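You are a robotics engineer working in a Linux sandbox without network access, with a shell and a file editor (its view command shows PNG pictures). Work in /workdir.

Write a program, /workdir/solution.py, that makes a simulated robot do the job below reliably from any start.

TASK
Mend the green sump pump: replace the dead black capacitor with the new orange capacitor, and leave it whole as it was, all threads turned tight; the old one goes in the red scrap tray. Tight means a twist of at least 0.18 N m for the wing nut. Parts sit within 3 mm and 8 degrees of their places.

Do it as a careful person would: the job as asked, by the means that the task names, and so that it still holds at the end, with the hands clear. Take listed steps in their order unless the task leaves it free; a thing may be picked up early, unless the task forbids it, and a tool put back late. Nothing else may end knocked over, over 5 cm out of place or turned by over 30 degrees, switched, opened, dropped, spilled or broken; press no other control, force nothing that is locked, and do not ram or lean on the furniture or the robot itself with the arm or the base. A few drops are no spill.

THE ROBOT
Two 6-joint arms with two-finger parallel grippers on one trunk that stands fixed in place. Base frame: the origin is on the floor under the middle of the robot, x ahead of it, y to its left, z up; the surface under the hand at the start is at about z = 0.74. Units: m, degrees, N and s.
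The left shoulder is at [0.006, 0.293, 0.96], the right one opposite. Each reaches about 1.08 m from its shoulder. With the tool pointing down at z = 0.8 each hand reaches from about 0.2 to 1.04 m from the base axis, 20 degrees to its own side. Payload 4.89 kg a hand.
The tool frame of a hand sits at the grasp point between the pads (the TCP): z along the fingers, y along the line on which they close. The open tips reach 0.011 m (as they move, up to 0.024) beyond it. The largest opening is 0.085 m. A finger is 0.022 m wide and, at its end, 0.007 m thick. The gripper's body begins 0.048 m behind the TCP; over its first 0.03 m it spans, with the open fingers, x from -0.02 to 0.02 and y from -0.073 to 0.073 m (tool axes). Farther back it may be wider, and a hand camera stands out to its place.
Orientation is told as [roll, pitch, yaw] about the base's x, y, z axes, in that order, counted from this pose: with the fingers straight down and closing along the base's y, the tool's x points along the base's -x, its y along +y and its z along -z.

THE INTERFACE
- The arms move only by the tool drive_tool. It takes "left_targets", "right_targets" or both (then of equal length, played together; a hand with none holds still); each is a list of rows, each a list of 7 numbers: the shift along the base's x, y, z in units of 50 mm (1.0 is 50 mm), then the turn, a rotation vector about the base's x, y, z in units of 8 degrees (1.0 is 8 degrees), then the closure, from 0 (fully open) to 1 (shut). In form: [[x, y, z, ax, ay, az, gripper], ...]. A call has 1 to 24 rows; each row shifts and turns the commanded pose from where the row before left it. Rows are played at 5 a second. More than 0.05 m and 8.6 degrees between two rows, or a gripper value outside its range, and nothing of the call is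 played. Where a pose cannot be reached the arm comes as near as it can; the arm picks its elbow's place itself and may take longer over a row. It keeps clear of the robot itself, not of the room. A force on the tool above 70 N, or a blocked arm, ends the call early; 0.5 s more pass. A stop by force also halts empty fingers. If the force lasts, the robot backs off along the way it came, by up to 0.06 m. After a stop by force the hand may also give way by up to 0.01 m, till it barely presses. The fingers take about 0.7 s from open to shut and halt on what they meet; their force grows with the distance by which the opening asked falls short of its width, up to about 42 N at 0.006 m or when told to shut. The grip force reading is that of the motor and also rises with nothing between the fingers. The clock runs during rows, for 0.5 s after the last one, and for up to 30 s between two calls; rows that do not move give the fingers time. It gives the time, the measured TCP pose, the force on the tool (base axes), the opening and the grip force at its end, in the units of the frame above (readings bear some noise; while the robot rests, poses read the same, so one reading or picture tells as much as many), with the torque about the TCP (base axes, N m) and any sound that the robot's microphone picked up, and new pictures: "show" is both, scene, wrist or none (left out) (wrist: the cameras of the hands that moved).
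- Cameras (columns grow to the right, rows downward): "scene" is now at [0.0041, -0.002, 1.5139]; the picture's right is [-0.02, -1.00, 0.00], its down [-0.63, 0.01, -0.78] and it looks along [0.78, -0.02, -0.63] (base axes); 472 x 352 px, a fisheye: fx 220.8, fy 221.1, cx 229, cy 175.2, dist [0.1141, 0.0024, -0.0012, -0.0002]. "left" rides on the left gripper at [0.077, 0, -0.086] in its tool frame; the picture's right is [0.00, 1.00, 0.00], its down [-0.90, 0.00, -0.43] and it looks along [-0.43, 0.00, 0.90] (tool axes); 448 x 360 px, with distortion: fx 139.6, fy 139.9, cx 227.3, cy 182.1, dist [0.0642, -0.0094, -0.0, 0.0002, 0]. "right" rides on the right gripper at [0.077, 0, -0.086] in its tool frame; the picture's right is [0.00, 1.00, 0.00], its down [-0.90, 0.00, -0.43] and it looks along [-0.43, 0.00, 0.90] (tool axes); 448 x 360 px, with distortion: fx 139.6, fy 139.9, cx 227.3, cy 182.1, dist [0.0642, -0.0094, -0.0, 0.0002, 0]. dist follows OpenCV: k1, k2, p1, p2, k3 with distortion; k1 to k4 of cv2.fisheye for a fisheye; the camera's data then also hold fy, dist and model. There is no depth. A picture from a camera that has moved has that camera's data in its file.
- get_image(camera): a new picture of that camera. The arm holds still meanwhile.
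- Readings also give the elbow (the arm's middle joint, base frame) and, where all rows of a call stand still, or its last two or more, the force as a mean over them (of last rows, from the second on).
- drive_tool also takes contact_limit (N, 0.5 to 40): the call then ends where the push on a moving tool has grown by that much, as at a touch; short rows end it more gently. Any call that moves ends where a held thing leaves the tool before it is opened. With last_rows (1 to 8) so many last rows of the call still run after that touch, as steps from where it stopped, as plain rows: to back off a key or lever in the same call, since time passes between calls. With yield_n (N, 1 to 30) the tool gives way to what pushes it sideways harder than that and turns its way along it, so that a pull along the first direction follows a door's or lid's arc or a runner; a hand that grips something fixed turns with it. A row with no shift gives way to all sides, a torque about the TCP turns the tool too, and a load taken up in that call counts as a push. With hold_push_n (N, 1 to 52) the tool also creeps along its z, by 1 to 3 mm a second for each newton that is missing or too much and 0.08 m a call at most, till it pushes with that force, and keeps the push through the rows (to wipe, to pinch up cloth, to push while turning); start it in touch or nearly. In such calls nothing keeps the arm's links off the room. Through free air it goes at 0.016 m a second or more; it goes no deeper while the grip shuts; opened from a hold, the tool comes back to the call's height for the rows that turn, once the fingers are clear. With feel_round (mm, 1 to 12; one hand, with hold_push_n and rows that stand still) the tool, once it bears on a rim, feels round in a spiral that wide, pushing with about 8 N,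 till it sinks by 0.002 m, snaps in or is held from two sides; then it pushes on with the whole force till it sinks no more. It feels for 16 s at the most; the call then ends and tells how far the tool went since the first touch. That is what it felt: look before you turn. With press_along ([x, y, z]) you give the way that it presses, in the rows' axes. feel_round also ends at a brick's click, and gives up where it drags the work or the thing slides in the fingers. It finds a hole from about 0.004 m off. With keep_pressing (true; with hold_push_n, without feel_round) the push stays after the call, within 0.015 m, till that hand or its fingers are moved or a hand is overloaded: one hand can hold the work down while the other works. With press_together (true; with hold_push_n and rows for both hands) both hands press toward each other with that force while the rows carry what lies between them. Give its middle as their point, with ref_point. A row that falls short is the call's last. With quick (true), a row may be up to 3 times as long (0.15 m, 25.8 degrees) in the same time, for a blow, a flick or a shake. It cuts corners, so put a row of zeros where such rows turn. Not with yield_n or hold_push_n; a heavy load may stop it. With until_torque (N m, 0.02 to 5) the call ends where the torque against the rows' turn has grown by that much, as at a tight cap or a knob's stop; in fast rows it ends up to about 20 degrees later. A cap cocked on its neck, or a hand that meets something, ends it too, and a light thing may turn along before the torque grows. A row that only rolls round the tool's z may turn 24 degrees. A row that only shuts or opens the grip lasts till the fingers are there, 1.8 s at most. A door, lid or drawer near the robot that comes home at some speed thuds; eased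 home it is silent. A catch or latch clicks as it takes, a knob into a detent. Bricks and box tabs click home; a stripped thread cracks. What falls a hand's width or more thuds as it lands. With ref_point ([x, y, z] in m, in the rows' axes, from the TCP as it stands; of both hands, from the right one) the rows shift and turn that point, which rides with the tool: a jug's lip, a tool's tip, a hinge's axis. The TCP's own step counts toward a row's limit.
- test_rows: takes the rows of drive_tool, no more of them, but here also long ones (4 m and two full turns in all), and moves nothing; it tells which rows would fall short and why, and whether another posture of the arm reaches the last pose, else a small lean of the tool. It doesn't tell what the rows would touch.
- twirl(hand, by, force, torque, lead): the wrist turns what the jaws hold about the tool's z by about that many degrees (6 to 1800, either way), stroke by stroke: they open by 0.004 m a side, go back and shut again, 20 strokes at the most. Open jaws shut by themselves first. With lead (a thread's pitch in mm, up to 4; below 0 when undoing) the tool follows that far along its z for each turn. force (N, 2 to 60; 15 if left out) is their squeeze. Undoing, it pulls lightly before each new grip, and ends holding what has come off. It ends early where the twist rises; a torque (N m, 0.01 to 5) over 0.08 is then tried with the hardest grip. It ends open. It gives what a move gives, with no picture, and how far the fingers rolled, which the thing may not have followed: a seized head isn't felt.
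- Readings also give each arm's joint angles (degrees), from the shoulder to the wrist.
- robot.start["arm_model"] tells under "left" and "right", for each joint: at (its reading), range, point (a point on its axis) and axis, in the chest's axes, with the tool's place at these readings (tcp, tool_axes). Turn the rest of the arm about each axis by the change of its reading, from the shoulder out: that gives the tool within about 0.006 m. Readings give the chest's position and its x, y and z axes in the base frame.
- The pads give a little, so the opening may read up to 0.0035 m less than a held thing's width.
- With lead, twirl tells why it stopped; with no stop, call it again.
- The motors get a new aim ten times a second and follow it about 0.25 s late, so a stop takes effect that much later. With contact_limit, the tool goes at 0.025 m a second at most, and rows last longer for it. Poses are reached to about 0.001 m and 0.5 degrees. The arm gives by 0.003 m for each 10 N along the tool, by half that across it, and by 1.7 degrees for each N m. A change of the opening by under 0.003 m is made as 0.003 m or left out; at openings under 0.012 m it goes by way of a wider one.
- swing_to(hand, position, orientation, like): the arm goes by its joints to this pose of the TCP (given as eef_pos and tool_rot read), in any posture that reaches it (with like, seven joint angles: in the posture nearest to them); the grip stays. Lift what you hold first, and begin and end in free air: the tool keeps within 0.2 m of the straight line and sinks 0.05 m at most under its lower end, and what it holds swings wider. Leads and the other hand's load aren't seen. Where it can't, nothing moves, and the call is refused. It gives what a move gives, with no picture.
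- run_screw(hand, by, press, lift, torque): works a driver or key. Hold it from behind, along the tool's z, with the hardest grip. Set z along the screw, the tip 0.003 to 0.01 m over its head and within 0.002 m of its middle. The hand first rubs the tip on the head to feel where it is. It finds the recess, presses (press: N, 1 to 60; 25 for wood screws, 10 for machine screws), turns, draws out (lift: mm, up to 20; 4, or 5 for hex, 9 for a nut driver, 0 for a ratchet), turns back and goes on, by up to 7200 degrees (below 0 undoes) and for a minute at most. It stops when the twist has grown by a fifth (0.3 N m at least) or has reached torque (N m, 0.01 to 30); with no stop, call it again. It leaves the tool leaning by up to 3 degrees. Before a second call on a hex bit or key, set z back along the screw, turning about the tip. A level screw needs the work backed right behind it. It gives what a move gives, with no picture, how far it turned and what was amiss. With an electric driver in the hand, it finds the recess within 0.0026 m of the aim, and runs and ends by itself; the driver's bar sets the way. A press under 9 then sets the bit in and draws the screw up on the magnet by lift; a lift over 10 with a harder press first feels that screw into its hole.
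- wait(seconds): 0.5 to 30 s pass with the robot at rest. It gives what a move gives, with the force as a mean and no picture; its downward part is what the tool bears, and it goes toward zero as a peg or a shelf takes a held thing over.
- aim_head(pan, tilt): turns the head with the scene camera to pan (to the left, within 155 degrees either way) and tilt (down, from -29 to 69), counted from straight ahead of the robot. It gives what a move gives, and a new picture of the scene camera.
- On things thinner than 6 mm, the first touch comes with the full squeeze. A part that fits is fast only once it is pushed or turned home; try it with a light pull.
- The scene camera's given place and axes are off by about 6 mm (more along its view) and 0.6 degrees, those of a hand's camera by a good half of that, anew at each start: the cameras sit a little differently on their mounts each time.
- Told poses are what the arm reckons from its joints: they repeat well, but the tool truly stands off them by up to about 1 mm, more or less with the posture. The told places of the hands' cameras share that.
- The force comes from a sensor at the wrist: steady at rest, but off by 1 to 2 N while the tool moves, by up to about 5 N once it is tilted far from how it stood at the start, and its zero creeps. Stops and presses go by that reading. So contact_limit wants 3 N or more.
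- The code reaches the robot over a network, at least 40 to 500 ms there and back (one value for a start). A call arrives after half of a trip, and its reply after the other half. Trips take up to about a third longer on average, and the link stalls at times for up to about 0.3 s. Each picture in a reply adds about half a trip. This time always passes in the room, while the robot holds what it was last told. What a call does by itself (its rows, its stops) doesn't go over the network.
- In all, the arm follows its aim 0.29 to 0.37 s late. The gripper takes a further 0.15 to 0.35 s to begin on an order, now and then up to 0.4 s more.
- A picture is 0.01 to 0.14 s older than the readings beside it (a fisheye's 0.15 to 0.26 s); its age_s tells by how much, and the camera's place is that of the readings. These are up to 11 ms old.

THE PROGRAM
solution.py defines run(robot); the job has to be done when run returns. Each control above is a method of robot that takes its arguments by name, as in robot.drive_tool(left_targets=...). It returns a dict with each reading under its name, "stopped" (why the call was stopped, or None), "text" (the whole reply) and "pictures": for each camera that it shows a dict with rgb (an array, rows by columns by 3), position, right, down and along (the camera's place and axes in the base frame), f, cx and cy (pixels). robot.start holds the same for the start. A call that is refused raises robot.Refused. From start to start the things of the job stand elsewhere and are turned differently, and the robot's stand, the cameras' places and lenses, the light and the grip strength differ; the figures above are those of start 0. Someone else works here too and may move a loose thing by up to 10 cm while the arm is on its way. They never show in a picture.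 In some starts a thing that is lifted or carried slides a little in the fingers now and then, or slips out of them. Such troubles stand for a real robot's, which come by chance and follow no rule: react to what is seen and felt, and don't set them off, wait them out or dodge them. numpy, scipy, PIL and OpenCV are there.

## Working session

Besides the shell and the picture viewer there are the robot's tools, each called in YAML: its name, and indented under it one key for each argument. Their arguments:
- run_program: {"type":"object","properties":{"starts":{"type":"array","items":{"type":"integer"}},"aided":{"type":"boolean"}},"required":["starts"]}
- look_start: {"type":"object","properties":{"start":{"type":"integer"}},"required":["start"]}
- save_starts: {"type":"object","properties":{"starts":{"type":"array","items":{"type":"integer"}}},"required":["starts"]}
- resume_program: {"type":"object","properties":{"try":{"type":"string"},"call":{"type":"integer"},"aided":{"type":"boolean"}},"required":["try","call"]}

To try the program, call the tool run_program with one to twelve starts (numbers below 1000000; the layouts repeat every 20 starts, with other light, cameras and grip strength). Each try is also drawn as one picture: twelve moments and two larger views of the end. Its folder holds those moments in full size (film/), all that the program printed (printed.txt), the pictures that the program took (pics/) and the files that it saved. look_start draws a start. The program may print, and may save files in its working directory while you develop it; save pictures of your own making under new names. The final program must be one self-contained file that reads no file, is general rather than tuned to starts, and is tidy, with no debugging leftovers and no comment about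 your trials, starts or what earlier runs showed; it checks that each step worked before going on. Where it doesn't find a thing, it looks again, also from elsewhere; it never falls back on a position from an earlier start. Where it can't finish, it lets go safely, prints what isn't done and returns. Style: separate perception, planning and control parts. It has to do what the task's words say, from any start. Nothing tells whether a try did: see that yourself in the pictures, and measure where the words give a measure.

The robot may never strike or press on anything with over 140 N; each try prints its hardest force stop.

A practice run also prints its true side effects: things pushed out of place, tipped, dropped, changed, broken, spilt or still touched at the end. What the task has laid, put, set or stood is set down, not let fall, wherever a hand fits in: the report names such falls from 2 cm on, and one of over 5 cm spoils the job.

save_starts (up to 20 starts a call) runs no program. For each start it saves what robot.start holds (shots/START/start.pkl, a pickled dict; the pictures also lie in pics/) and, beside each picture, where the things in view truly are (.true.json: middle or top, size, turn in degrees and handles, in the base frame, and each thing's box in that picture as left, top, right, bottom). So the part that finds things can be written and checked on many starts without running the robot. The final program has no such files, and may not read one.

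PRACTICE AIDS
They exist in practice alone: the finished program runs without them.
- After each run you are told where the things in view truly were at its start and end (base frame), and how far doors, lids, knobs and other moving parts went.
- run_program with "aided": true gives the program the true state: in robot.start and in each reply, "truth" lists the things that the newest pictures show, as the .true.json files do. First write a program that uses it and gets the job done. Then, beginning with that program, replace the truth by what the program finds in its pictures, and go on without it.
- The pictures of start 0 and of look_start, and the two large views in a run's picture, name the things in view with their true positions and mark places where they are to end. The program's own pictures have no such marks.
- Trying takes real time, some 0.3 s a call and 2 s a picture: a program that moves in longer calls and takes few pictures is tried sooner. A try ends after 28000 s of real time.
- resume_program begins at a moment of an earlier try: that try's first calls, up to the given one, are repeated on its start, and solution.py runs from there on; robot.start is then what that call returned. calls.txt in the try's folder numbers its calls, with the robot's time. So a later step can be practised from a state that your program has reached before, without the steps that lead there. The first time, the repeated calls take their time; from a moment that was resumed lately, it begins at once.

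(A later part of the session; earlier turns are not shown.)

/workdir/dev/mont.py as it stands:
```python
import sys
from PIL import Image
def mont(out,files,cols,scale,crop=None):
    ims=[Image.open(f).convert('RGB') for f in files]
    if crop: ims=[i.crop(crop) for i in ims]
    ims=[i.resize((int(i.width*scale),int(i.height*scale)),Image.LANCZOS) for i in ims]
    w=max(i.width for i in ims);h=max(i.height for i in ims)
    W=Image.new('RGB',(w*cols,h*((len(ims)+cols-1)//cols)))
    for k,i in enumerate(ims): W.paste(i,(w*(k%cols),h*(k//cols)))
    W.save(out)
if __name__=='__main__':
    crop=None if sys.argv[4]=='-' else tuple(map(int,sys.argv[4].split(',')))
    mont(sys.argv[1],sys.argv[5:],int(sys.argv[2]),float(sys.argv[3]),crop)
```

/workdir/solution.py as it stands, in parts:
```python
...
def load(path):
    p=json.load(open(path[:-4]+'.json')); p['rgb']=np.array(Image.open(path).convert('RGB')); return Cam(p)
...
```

View /workdir/tmp/a.png

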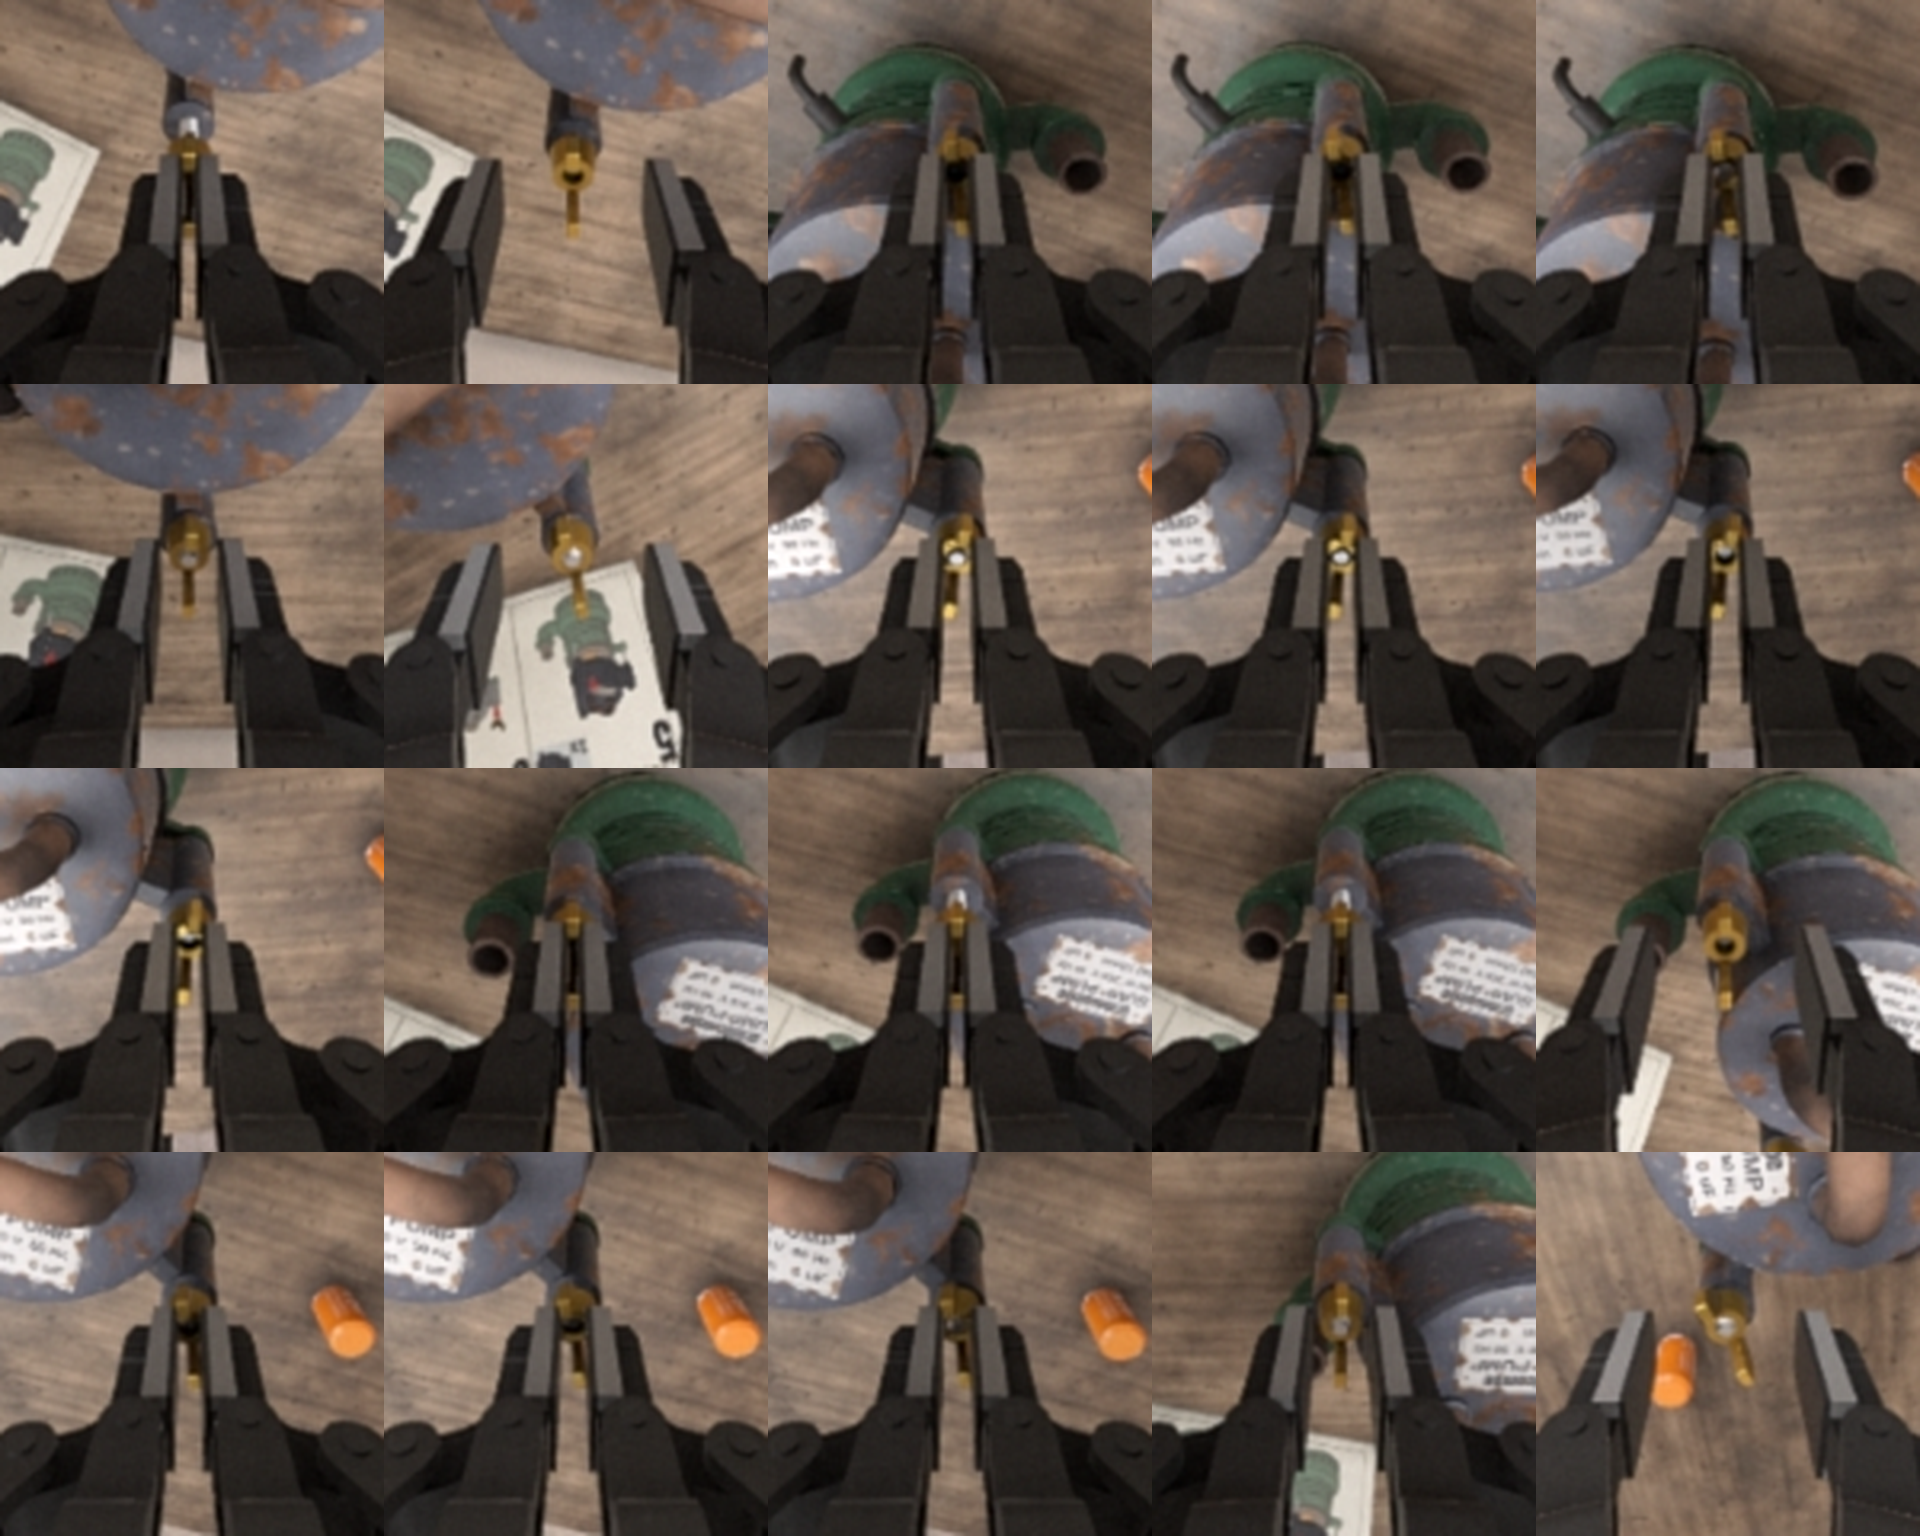

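View /workdir/tmp/b.png

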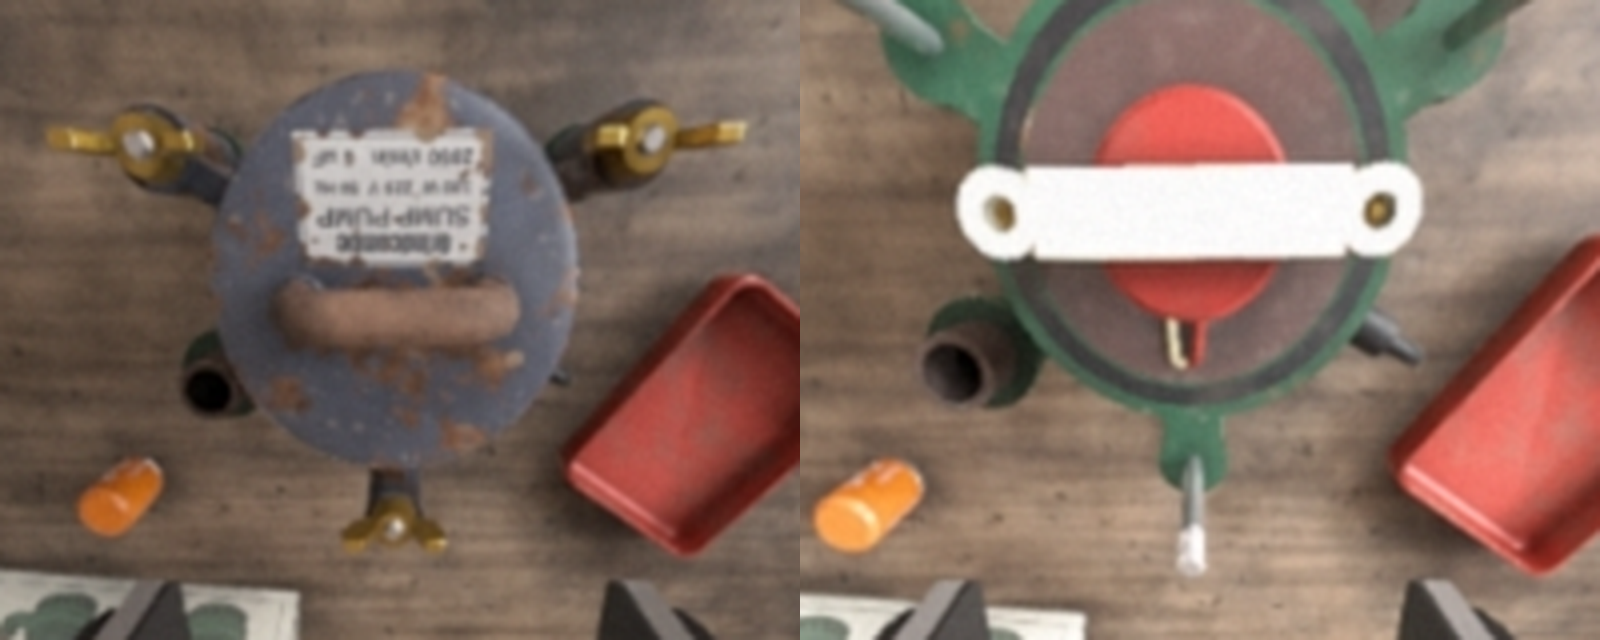

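View /workdir/tmp/c.png

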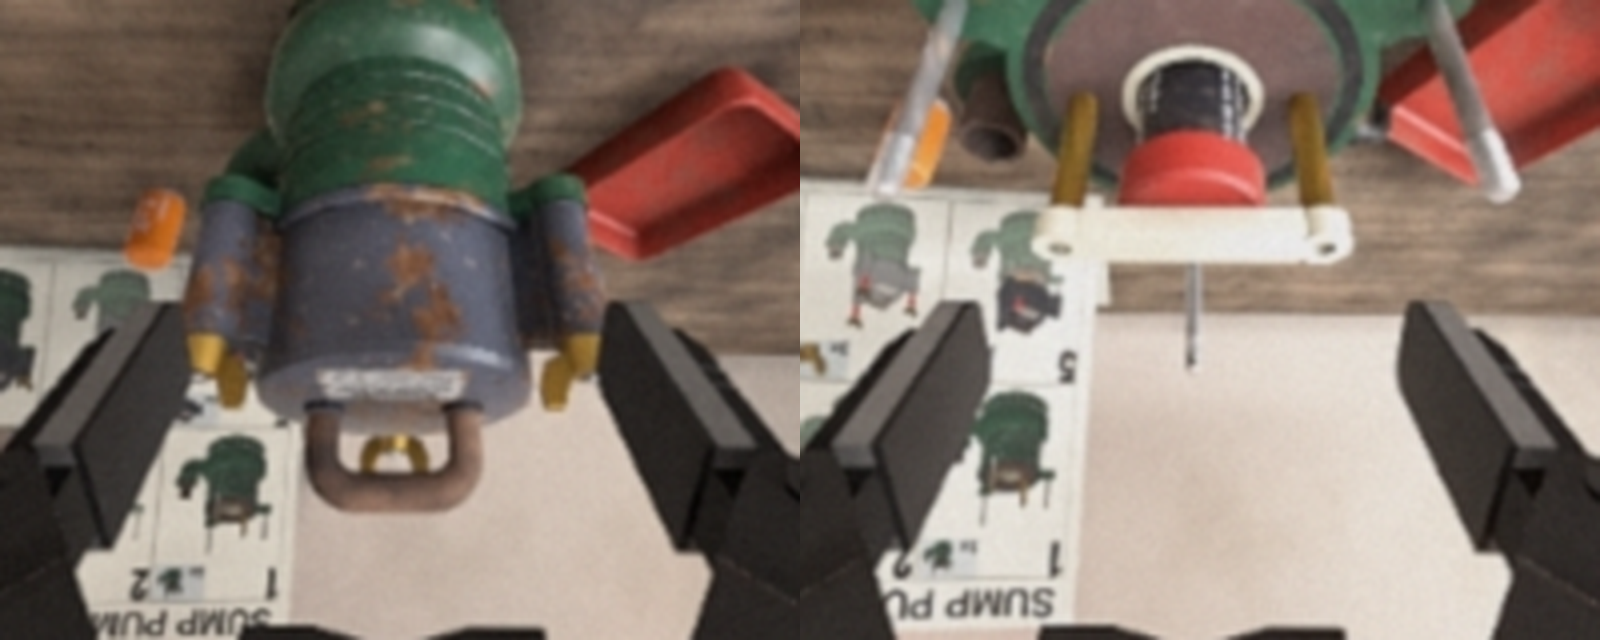

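```bash
cd /workdir; df -h . | tail -1; python3 dev/mont.py tmp/a.png 1 4 0,60,260,260 runs/008_start5/pics/218_left.png; cat runs/008_start5/pics/218_left.json; echo; tail -5 runs/008_start5/calls.txt; ls runs/014_start0; head -c 1500 runs/014_start0/calls.txt; grep -n "218\|217\|216" runs/008_start5/calls.txt | cut -c1-300
```

```text
/dev/vda        252G  1.5G   80G   2% /
{"position": [0.5186, 0.2343, 0.9454], "right": [-0.0067, 0.1772, -0.9842], "down": [0.9022, 0.4257, 0.0705], "along": [0.4314, -0.8873, -0.1627], "f": 139.6, "cx": 227.3, "cy": 182.1, "fy": 139.9, "dist": [0.0642, -0.0094, -0.0, 0.0002, 0], "model": "radial", "age_s": 0.033}
194 686.5 s drive_tool
195 689.8 s drive_tool
196 691.6 s drive_tool
197 693.4 s drive_tool
198 694.9 s drive_tool
calls.txt
film
film.png
pics
printed.txt
solution.py
1 2.2 s drive_tool
2 5.6 s drive_tool
3 6.7 s drive_tool
4 8.7 s drive_tool
5 10.3 s drive_tool
6 11.8 s drive_tool
7 13.2 s drive_tool
8 14.7 s drive_tool
9 17.9 s drive_tool
10 18.0 s get_image
11 23.1 s drive_tool
12 24.2 s drive_tool
13 30.0 s drive_tool
14 30.1 s get_image
15 35.0 s drive_tool
16 36.0 s drive_tool
17 40.9 s drive_tool
18 45.7 s drive_tool
19 46.8 s drive_tool
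20 51.6 s drive_tool
21 56.4 s drive_tool
22 57.5 s drive_tool
23 62.5 s drive_tool
24 67.4 s drive_tool
25 68.4 s drive_tool
26 73.2 s drive_tool
27 73.4 s get_image
28 78.1 s drive_tool
29 79.1 s drive_tool
30 84.0 s drive_tool
31 84.1 s get_image
32 87.4 s drive_tool
33 88.4 s drive_tool
34 90.5 s drive_tool
35 90.6 s get_image
36 92.9 s drive_tool
37 93.1 s get_image
38 94.4 s drive_tool
39 96.8 s drive_tool
40 98.3 s drive_tool
41 99.5 s drive_tool
42 101.9 s drive_tool
43 103.4 s drive_tool
44 104.6 s drive_tool
45 107.3 s drive_tool
46 108.7 s drive_tool
47 109.9 s drive_tool
48 112.8 s drive_tool
49 114.6 s drive_tool
50 115.9 s drive_tool
51 118.4 s drive_tool
52 119.8 s drive_tool
53 121.1 s drive_tool
54 123.4 s drive_tool
55 124.9 s drive_tool
56 126.1 s drive_tool
57 129.2 s drive_tool
58 130.6 s drive_tool
59 130.8 s get_image
60 131.9 s drive_tool
61 135.3 s drive_tool
62 135.5 s get_image
63 140.2 s drive_tool
64 141.2 s drive_tool
65 142.8 s drive_tool
66 147.7 s drive_tool
67 147.8 s get_image
68 152.5 s drive_tool
69 153.6 s drive_tool
70 156.1 s drive_tool
71 161.4 s drive_tool
7
```

View /workdir/tmp/a.png

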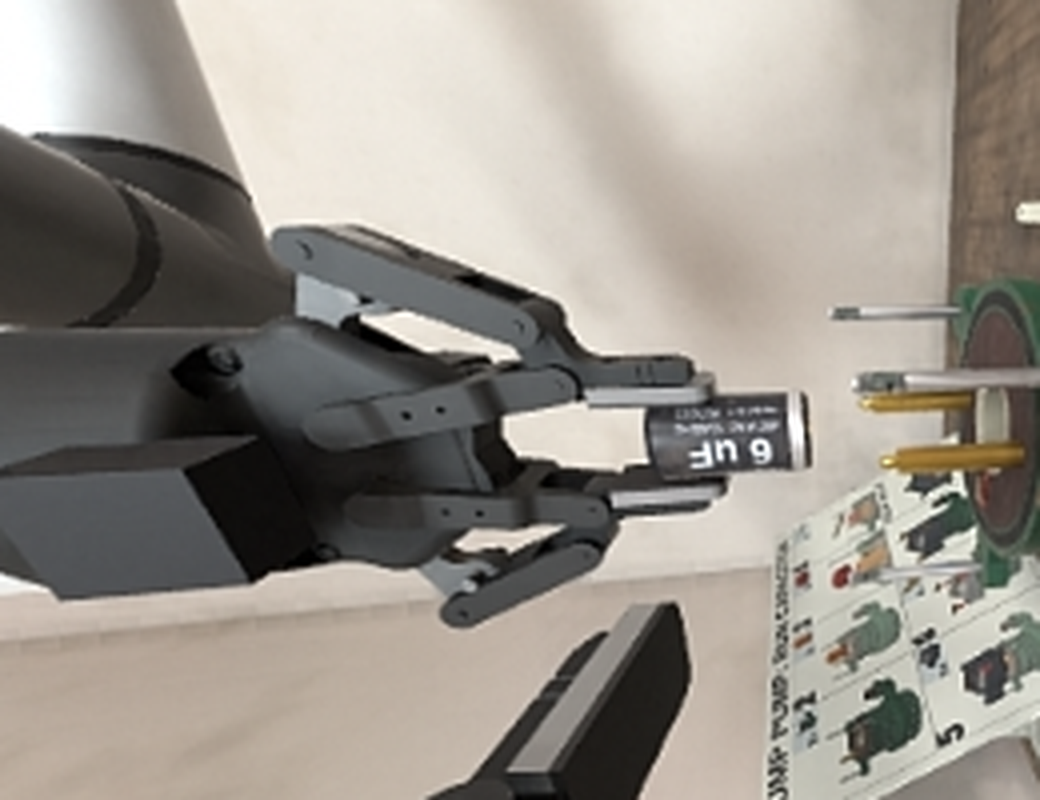

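```bash
cd /workdir; mkdir -p src; cat > src/a_head.py <<'EOF'
"""Replaces the run capacitor of the sump pump and puts the pump together again.

The file has four parts: what is known of the robot and the pump, perception (pictures to poses),
planning (grasps, parking places, routes) and control (arm motions and the steps of the job).
Lengths are in metres and angles in degrees, in the robot's base frame unless said otherwise.
"""
from dataclasses import dataclass
from itertools import product

import cv2
import numpy as np
from scipy.optimize import least_squares
from scipy.spatial.transform import Rotation

# ======================================================================================
# What is known of the robot and of the pump
# ======================================================================================

TABLE = 0.74
UP = np.array([0.0, 0.0, 1.0])
FULL_OPENING = 0.085
ARM_AXIS = {'left': np.array([0.06, 0.42]), 'right': np.array([0.06, -0.42])}
REST = {'left': np.array([0.36, 0.31, 1.17]), 'right': np.array([0.36, -0.31, 1.17])}
ROLL_RANGE = 168.0


@dataclass(frozen=True)
class Kind:
    """Measures of one kind of part. Its yaw is that of the axis along which the pads lie."""
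    name: str
    height: float
    radius: float     # of its footprint
    width: float      # between the pads
    tips: float       # height of the fingertips over its foot when it is gripped
    opening: float    # of the jaws on the way down
    seat: float       # height of its foot over the table when it is in the pump
    entry: float      # how far over that it first meets the pump
    draw: float       # straight lift that takes it clear of the pump
    period: float     # turn after which it looks the same; 0 for a round part


NUT = Kind('wing nut', 0.020, 0.016, 0.0035, 0.0115, 0.040, 0.186, 0.006, 0.030, 180)
COVER = Kind('cover', 0.092, 0.080, 0.0116, 0.0706, 0.040, 0.132, 0.060, 0.075, 360)
BAR = Kind('clamp bar', 0.008, 0.040, 0.0139, 0.0015, 0.034, 0.175, 0.008, 0.030, 180)
CAP = Kind('cushion cap', 0.013, 0.020, 0.0389, 0.0025, 0.060, 0.162, 0.009, 0.045, 0)
OLD = Kind('dead capacitor', 0.055, 0.015, 0.0297, 0.0320, 0.050, 0.116, 0.020, 0.090, 0)
NEW = Kind('new capacitor', 0.055, 0.015, 0.0297, 0.0320, 0.050, 0.116, 0.020, 0.090, 0)
TRAY = Kind('scrap tray', 0.030, 0.088, 0.0, 0.0, 0.0, 0.0, 0.0, 0.0, 180)

STUD_CIRCLE = 0.068
STUD_TURNS = 6.0          # turns of a wing nut between tight and free
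PITCH = 0.001
NUT_TIGHT = NUT.seat - STUD_TURNS * PITCH
TRAY_FLOOR = 0.004
TIGHT_TORQUE = 0.30       # N m, well over the 0.18 that is asked


@dataclass(eq=False)
class Part:
    """A part, where it was last seen, and where it belongs in the pump."""
    kind: Kind
    pos: np.ndarray = None        # middle of its foot
    yaw: float = 0.0
    home: np.ndarray = None
    fitted: bool = False


def wrap(angle, period=360.0):
    return (angle + period / 2) % period - period / 2


def unit(angle):
    return np.array([np.cos(np.radians(angle)), np.sin(np.radians(angle)), 0.0])


def bearing(vector):
    return float(np.degrees(np.arctan2(vector[1], vector[0])))


def flat_distance(a, b):
    return float(np.hypot(a[0] - b[0], a[1] - b[1]))


def about_z(angle):
    return Rotation.from_euler('z', angle, degrees=True).as_matrix()


def tool_axes(yaw, lean=(0.0, 0.0)):
    """Axes of a tool that is rolled by yaw and whose fingers lean along the level vector lean."""
    tilt = Rotation.from_rotvec([lean[1], -lean[0], 0.0], degrees=True).as_matrix()
    return tilt @ about_z(yaw) @ np.diag([-1.0, 1.0, -1.0])


def fingertip_reach(opening):
    """How far the fingertips stand beyond the TCP."""
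    return float(np.interp(opening, [0, 0.015, 0.032, 0.05, 0.085], [0.024, 0.0243, 0.0235, 0.0207, 0.0108]))


EOF
cat > src/c_planning.py <<'EOF'
# ======================================================================================
# Planning
# ======================================================================================

@dataclass(frozen=True)
class Grasp:
    """How a hand stands at a part: its roll, and its tilt about the line on which the jaws close."""
    side: str
    yaw: float
    pitch: float = 0.0

    @property
    def lean(self):
        return self.pitch * unit(self.yaw)[:2]

    @property
    def axes(self):
        return tool_axes(self.yaw, self.lean)

    def tcp(self, kind, foot, tips=None):
        """TCP that brings the fingertips to their height on a part of this kind."""
        bite = 0.003
        pivot = foot + UP * ((kind.tips if tips is None else tips) + bite)
        return pivot - self.axes[:, 2] * (fingertip_reach(kind.width) - bite)


def heading(side, tcp):
    """Tool yaw at which the wrist's last joint stands in the middle of its range."""
    offset = tcp[:2] - ARM_AXIS[side]
    aside = np.degrees(np.arcsin(min(1.0, 0.134 / np.linalg.norm(offset))))
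    return bearing(offset) + (aside if side == 'left' else -aside)


def spare_reach(side, tcp, axes):
    """How much farther the arm could stretch at this pose."""
    wrist = tcp - 0.242 * axes[:, 2]
    offset = wrist[:2] - ARM_AXIS[side]
    outward = axes[:2, 2] @ offset / np.linalg.norm(offset)
    rise = wrist[2] - 0.1 * outward - 0.96
    level = np.sqrt(max(0.817 ** 2 - rise ** 2, 0.0)) + 0.1 * np.sqrt(1 - outward ** 2)
    return float(np.hypot(level, 0.134) - np.linalg.norm(offset))


def within_reach(side, tcp, axes):
    """The point, drawn toward the arm as far as it has to be."""
    offset = np.append(tcp[:2] - ARM_AXIS[side], 0.0)
    return tcp - offset / np.linalg.norm(offset) * max(0.0, 0.006 - spare_reach(side, tcp, axes))


def column(side, tcp, axes, top):
    """Points on the way from tcp up to the height top, straight up as far as the arm reaches."""
    heights = np.linspace(tcp[2], top, int(np.ceil(max(top - tcp[2], 0.0) / 0.04)) + 1)
    return [tcp] + [within_reach(side, np.append(tcp[:2], z), axes) for z in heights[1:]]


def hand_spheres(opening):
    """Spheres (x, y, z, radius in the tool's frame) that enclose fingers, body, camera and wrist."""
    y = opening / 2
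    fingers = [(0, y + 0.002, 0.012, 0.012), (0, y + 0.004, -0.010, 0.013), (0, y + 0.014, -0.030, 0.017),
               (0, 0.028 + y / 2, -0.052, 0.022), (0, 0.050, -0.075, 0.022)]
    body = [(0, 0, -0.075, 0.030), (0, 0, -0.105, 0.040), (0, 0, -0.140, 0.042), (0, 0, -0.180, 0.045),
            (0, 0, -0.242, 0.060), (0.080, 0, -0.100, 0.028), (0.065, 0, -0.130, 0.030)]
    return np.array(fingers + [(x, -y, z, r) for x, y, z, r in fingers] + body, float)


class Bench:
    """What stands on the table, as upright cylinders (x, y, radius, top), and ways among them."""

    def __init__(self, centre, yaw):
        self.centre, self.yaw = centre, yaw
        self.parts = []
        self.strangers = np.zeros((0, 4))
        self.bare = lambda points: np.ones(len(points), bool)

    def on_pump(self, x, y, z):
        return self.centre + about_z(self.yaw) @ np.array([x, y, z])

    def stud(self, index, z):
        return self.centre + STUD_CIRCLE * unit(self.yaw + 120 * index) + UP * z

    def cylinders(self, skip=None, pump=True):
        rows = []
        if pump:
            rows += [(*self.centre[:2], 0.062, TABLE + 0.135), (*self.centre[:2], 0.040, TABLE + 0.185),
                     (*self.on_pump(0.045, -0.080, 0)[:2], 0.024, TABLE + 0.10),
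                     (*self.on_pump(0.040, 0.066, 0)[:2], 0.020, TABLE + 0.135)]
            for index in range(3):
                x, y, _ = self.stud(index, 0)
                rows += [(x, y, 0.012, TABLE + 0.135), (x, y, 0.004, TABLE + 0.192)]
        rows += [(*part.pos[:2], part.kind.radius, part.pos[2] + part.kind.height) for part in self.parts
                 if part is not skip and part.pos is not None and (pump or not part.fitted)]
        return np.vstack([np.reshape(rows, (-1, 4)), self.strangers])

    def clearance(self, tcp, axes, opening, cylinders):
        spheres = hand_spheres(opening)
        middles = tcp + spheres[:, :3] @ axes.T
        aside = np.linalg.norm(middles[:, None, :2] - cylinders[:, :2], axis=2) - cylinders[:, 2]
        above = middles[:, None, 2] - cylinders[:, 3]
        gaps = np.hypot(np.maximum(aside, 0), np.maximum(above, 0)) + np.minimum(np.maximum(aside, above), 0)
        return float((gaps - spheres[:, 3:]).min(initial=1.0))

    def cruise_height(self, start, goal, hang, skip):
        """TCP height at which the hand, and a load that hangs so far below it, clears the way."""
        cylinders = self.cylinders(skip)
        way = np.linspace(start[:2], goal[:2], 30)
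        aside = np.linalg.norm(way[:, None] - cylinders[:, :2], axis=2).min(axis=0) - cylinders[:, 2]
        top = cylinders[aside < 0.11, 3].max(initial=TABLE + 0.02)
        return max(top + 0.015 + hang, min(start[2], goal[2]))

    def rate(self, grasp, part, foot, in_pump):
        """Cost of holding the part at this place with this grasp, or None if that can't be done."""
        kind, axes = part.kind, grasp.axes
        tcp = grasp.tcp(kind, foot)
        lift = kind.draw if in_pump else 0.05
        if abs(wrap(grasp.yaw - heading(grasp.side, tcp))) > ROLL_RANGE - 15:
            return None
        if spare_reach(grasp.side, tcp + UP * lift, axes) < 0.008:
            return None
        if in_pump:
            return abs(grasp.pitch)
        cylinders = self.cylinders(part)
        room = min(self.clearance(point, axes, kind.opening, cylinders)
                   for point in column(grasp.side, tcp, axes, TABLE + 0.27))
        return abs(grasp.pitch) + 1000 * max(0.0, 0.025 - room) if room > 0.003 else None

    def yaws(self, side, part, yaw, in_pump):
        """Tool yaws at which the jaws fit a part that stands with this yaw."""
        if part.kind is NUT and in_pump:
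            return [bearing(part.home[:2] - ARM_AXIS[side])]
        if in_pump:
            return [self.yaw + 90, self.yaw - 90]
        if part.kind.period == 0:
            return list(np.arange(-180.0, 180.0, 15.0))
        return [yaw, yaw + 180]

    def plan_transfer(self, side, part, goal, into_pump, max_pitch=12.0):
        """Best pair of grasps, at the part and at its goal, with their cost; None if there is none."""
        best = None
        firsts = self.yaws(side, part, part.yaw, part.fitted)
        for pitch in sorted(np.arange(-max_pitch, max_pitch + 0.1, 1.5), key=abs):
            if best and best[0] <= abs(pitch):
                break
            takes = [(self.rate(Grasp(side, yaw, pitch), part, part.pos, part.fitted), yaw) for yaw in firsts]
            takes = [(cost, yaw) for cost, yaw in takes if cost is not None]
            if not takes:
                continue
            seconds = self.yaws(side, part, 0.0, True) if into_pump else firsts[0] + np.arange(0.0, 360.0, 15.0)
            puts = [(self.rate(Grasp(side, yaw, pitch), part, goal, into_pump), yaw) for yaw in seconds]
            puts = [(cost, yaw) for cost, yaw in puts if cost is not None]
            for (take_cost, first), (put_cost, second) in product(takes, puts):
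                if part.kind is COVER and into_pump and abs(wrap(first - part.yaw - second + self.yaw + 90)) > 1:
                    continue
                cost = take_cost + put_cost + abs(wrap(second - first)) / 200 + abs(wrap(first)) / 2000
                if best is None or cost < best[0]:
                    best = cost, Grasp(side, first, pitch), Grasp(side, second, pitch)
        return best

    def parking_place(self, part, sides):
        """Bare spot near the pump where the hands that are named can set the part down and take it up."""
        grid = np.stack(np.meshgrid(np.arange(-0.36, 0.06, 0.01), np.arange(-0.36, 0.36, 0.01)), -1).reshape(-1, 2)
        spots = self.centre[:2] + grid
        free = spots[:, 0] > 0.30
        for x, y, radius, top in self.cylinders(part):
            hand = 0.125 if top > TABLE + 0.10 else 0.06
            need = max(radius + hand, part.kind.radius + max(0.06, radius + 0.03))
            free &= np.hypot(spots[:, 0] - x, spots[:, 1] - y) > need
        for side in sides:
            free &= np.abs(np.linalg.norm(spots - ARM_AXIS[side], axis=1) - 0.59) < 0.23
            free &= np.linalg.norm(spots - REST['left' if side == 'right' else 'right'][:2], axis=1) > 0.30
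        ring = np.array([radius * unit(angle) for angle in range(0, 360, 30)
                         for radius in np.linspace(0, part.kind.radius + 0.04, 4)])
        own_side = np.mean([ARM_AXIS[side] for side in sides], axis=0)
        cost = np.linalg.norm(grid, axis=1) + 0.3 * np.linalg.norm(spots - own_side, axis=1)
        for spot in spots[free][np.argsort(cost[free])]:
            place = np.append(spot, TABLE)
            if self.bare(place + ring).mean() > 0.9:
                return place
        return None


def working_side(bench):
    """The arm that has less far to go to the farthest wing nut."""
    return min(ARM_AXIS, key=lambda side: max(flat_distance(bench.stud(k, 0), ARM_AXIS[side]) for k in range(3)))


EOF
cat > src/d_arm.py <<'EOF'
# ======================================================================================
# Control: one arm
# ======================================================================================

class Failure(Exception):
    """The job can't be finished."""


class Mishap(Exception):
    """A step went wrong and may be tried again."""


class Arm:
    """Queues rows for one arm, plays them, and keeps track of the pose that was commanded."""

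    def __init__(self, robot, side):
        self.robot, self.side = robot, side
        self.reply = robot.start
        self.rows = []
        self.opening = FULL_OPENING
        self.camera_shift = np.zeros(3)
        self._adopt_readings()

    def reading(self, name):
        return np.asarray(self.reply[f'{self.side}_{name}'], float)

    @property
    def pos(self):
        return self.reading('eef_pos')

    @property
    def axes(self):
        return Rotation.from_euler('xyz', self.reading('tool_rot'), degrees=True).as_matrix() @ tool_axes(0.0)

    @property
    def width(self):
        return float(self.reading('width'))

    @property
    def force(self):
        return self.reading('ft_force')

    @property
    def twist(self):
        """Torque with which a held thing resists being turned clockwise."""
        return float(-self.reading('torque') @ self.axes[:, 2])

    def heard(self, sound):
        return any('heard' in line and sound in line for line in self.reply['text'].splitlines())

    def _measured_attitude(self):
        axes = self.axes
        level = axes[:2, 2]
        lean = level / max(np.linalg.norm(level), 1e-9) * np.degrees(np.arccos(min(1.0, -axes[2, 2])))
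        yaw = bearing((tool_axes(0.0, lean) @ tool_axes(0.0)).T @ -axes[:, 0])
        joint = self.reading('joint angles')[-1]
        rough = heading(self.side, self.pos - 0.242 * axes[:, 2]) + (joint if self.side == 'left' else -joint)
        return rough + wrap(yaw - rough), lean

    def _adopt_readings(self):
        self.aim = self.pos
        self.yaw, self.lean = self._measured_attitude()

    def _follow_readings(self):
        """Lets the commanded pose differ from the measured one by no more than the arm's play."""
        yaw, lean = self._measured_attitude()
        self.aim = self.pos + np.clip(self.aim - self.pos, -0.0005, 0.0005)
        self.yaw = yaw + np.clip(self.yaw - yaw, -0.4, 0.4)
        self.lean = lean + np.clip(self.lean - lean, -0.2, 0.2)

    def _row(self, shift, turn):
        closure = min(1.0, max(0.0, 1 - self.opening / FULL_OPENING))
        self.rows.append([float(value) for value in (*(shift / 0.05), *(turn / 8), closure)])

    def pause(self, rows=1):
        for _ in range(rows):
            self._row(np.zeros(3), np.zeros(3))
        return self

    def jaws(self, opening):
        if opening != self.opening:
            self.opening = opening
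            self.pause()
        return self

    def to(self, pos=None, step=0.04, yaw=None, lean=None):
        """Queues a straight move."""
        pos = self.aim if pos is None else np.asarray(pos, float)
        yaw = self.yaw if yaw is None else yaw
        lean = self.lean if lean is None else np.asarray(lean, float)
        turn = abs(yaw - self.yaw) + np.linalg.norm(lean - self.lean)
        count = int(np.ceil(max(np.linalg.norm(pos - self.aim) / step, turn / 8, 1e-6)))
        before = tool_axes(self.yaw, self.lean)
        for share in np.arange(1, count + 1) / count:
            after = tool_axes(self.yaw + (yaw - self.yaw) * share, self.lean + (lean - self.lean) * share)
            self._row((pos - self.aim) / count, Rotation.from_matrix(after @ before.T).as_rotvec(degrees=True))
            before = after
        self.aim, self.yaw, self.lean = pos, yaw, lean
        return self

    def roll(self, yaw, step=23.5):
        """Queues a turn about the tool's own axis."""
        count = int(np.ceil(abs(yaw - self.yaw) / step))
        for _ in range(count):
            self._row(np.zeros(3), -tool_axes(0.0, self.lean)[:, 2] * (yaw - self.yaw) / count)
        self.yaw = yaw
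        return self

    def play(self, loaded=False, **options):
        """Plays what is queued. Tells what ended it early: 'touch', 'twist', 'empty', 'force' or None."""
        rows, self.rows = self.rows, []
        for first in range(0, len(rows), 24):
            self.reply = self.robot.drive_tool(**{f'{self.side}_targets': rows[first:first + 24]}, **options)
            reason = self.reply['stopped']
            if reason:
                self._adopt_readings()
                for words, name in (('as was asked', 'touch'), ('torque grew', 'twist'), ('left the tool', 'empty')):
                    if words in reason:
                        return name
                return 'force'
        if not loaded:
            self._follow_readings()
        return None

    def legal_yaw(self, yaw, tcp):
        """The same yaw, counted within the wrist's range at this place."""
        middle = heading(self.side, tcp)
        return middle + float(np.clip(wrap(yaw - middle), -ROLL_RANGE, ROLL_RANGE))

    def look(self):
        self.reply = self.robot.get_image(camera=self.side)
        return View(self.reply['pictures'][self.side], self.axes @ self.camera_shift)


EOF
cat > src/e_job.py <<'EOF'
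# ======================================================================================
# Control: the steps of the job
# ======================================================================================

FORK_GAP = 0.007          # jaws this far apart drive the wings and leave the nut free to climb
FORK_TIPS = 0.0135
FORK_SLACK = 9.0
SEARCH = [(0.0, 0.0)] + [tuple(radius * unit(angle + turn)[:2]) for radius, angles, turn in
                         ((0.0009, (0, 180, 90, 270), 0), (0.0013, (0, 180, 90, 270), 45),
                          (0.0021, range(0, 360, 45), 0)) for angle in angles]


@dataclass
class Load:
    """A part in the fingers: where its foot is in the tool's frame, and how it looked when taken."""
    part: Part
    offset: np.ndarray
    turn: float
    view: 'View'
    axes: np.ndarray
    tcp: np.ndarray


class Job:
    def __init__(self, robot):
        self.robot = robot
        self.arms = {side: Arm(robot, side) for side in ARM_AXIS}
        self.bench = self.main = self.busy = self.load = None
        self.nuts = [Part(NUT, fitted=True) for _ in range(3)]
        self.cover, self.bar, self.cap, self.old = (Part(kind, fitted=True) for kind in (COVER, BAR, CAP, OLD))
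        self.new, self.tray = Part(NEW), Part(TRAY)
        self.views = []

    def steps(self):
        """The job, in the order of the pump's leaflet."""
        steps = [('find the pump', self.survey)]
        steps += [(f'take off wing nut {k + 1}', lambda nut=nut: self.remove(nut)) for k, nut in enumerate(self.nuts)]
        steps += [(f'take off the {part.kind.name}', lambda part=part: self.remove(part))
                  for part in (self.cover, self.bar, self.cap)]
        steps += [('put the dead capacitor in the tray', self.scrap)]
        steps += [(f'fit the {part.kind.name}', lambda part=part: self.refit(part))
                  for part in (self.new, self.cap, self.bar, self.cover)]
        steps += [(f'fit and tighten wing nut {k + 1}', lambda nut=nut: self.refit(nut))
                  for k, nut in enumerate(self.nuts)]
        return steps + [('check that the dead capacitor is in the tray', self.scrap)]

    # ---------------------------------------------------------------- moving about

    def use(self, side):
        """Gives that arm, once the other one is out of its way."""
        if self.busy not in (None, side):
            self.rest(self.arms[self.busy])
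        self.busy = side
        return self.arms[side]

    def rest(self, arm):
        self.travel(arm, REST[arm.side], 0.0, (0.0, 0.0))

    def travel(self, arm, tcp, yaw, lean, opening=None):
        """Moves to a pose by way of a height that clears everything between."""
        part = self.load.part if self.load else None
        hang = max(0.03, self.load.offset[2]) if self.load else 0.03
        step, roll_step = (0.03, 14.0) if self.load else (0.045, 23.5)
        yaw = arm.legal_yaw(yaw, tcp)
        top = self.bench.cruise_height(arm.aim, tcp, hang, part) if self.bench else tcp[2]
        start_axes, goal_axes = tool_axes(arm.yaw, arm.lean), tool_axes(yaw, lean)
        for point in column(arm.side, arm.aim, start_axes, top)[1:]:
            arm.to(point, step)
        descent = column(arm.side, tcp, goal_axes, top)[::-1]
        middles = [heading(arm.side, point) for point in (arm.aim, tcp)]
        arm.roll(float(np.clip(yaw, max(middles) - ROLL_RANGE, min(middles) + ROLL_RANGE)), roll_step)
        if opening is not None:
            arm.jaws(opening)
        arm.pause().to(descent[0], step, lean=lean).roll(yaw, roll_step).pause()
        for point in descent[1:]:
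            arm.to(point, step)
        self.expect_free(arm, arm.pause().play())
        if np.linalg.norm(arm.pos - tcp) > 0.002:
            self.expect_free(arm, arm.to(tcp, 0.02, yaw, lean).pause().play())
            if np.linalg.norm(arm.pos - tcp) > 0.004:
                raise Mishap('the arm fell short of its goal')

    def expect_free(self, arm, stop):
        if self.load and (stop == 'empty' or abs(arm.width - self.load.part.kind.width) > 0.005
                          or arm.width < 0.0015):
            raise Mishap(f'the {self.load.part.kind.name} left the fingers')
        if stop and stop != 'empty':
            raise Mishap('the hand met something on its way')

    def lower(self, arm, tcp, limit, beyond=0.0, careful=()):
        """Goes down to tcp, and so far beyond it, till it touches. Tells whether it touched."""
        fine = [tcp[2] + height for height in careful]
        bottom = tcp[2] - beyond
        arm.to(np.append(tcp[:2], arm.aim[2]))
        while arm.aim[2] > bottom + 1e-6:
            near = any(-0.004 < arm.aim[2] - z < 0.008 for z in fine)
            arm.to(np.append(tcp[:2], max(bottom, arm.aim[2] - (0.0012 if near else 0.004))))
        stop = arm.pause().play(contact_limit=limit)
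        if stop != 'touch':
            self.expect_free(arm, stop)
        return stop == 'touch'

    # ---------------------------------------------------------------- looking

    def survey(self):
        """Finds the pump, and what stands around it."""
        for arm in self.arms.values():
            self.rest(arm)
        rough = None
        for pan, tilt in ((0, 48), (30, 48), (-30, 48), (0, 30), (0, 65)):
            view = View(self.robot.aim_head(pan=pan, tilt=tilt)['pictures']['scene'])
            self.views.append(view)
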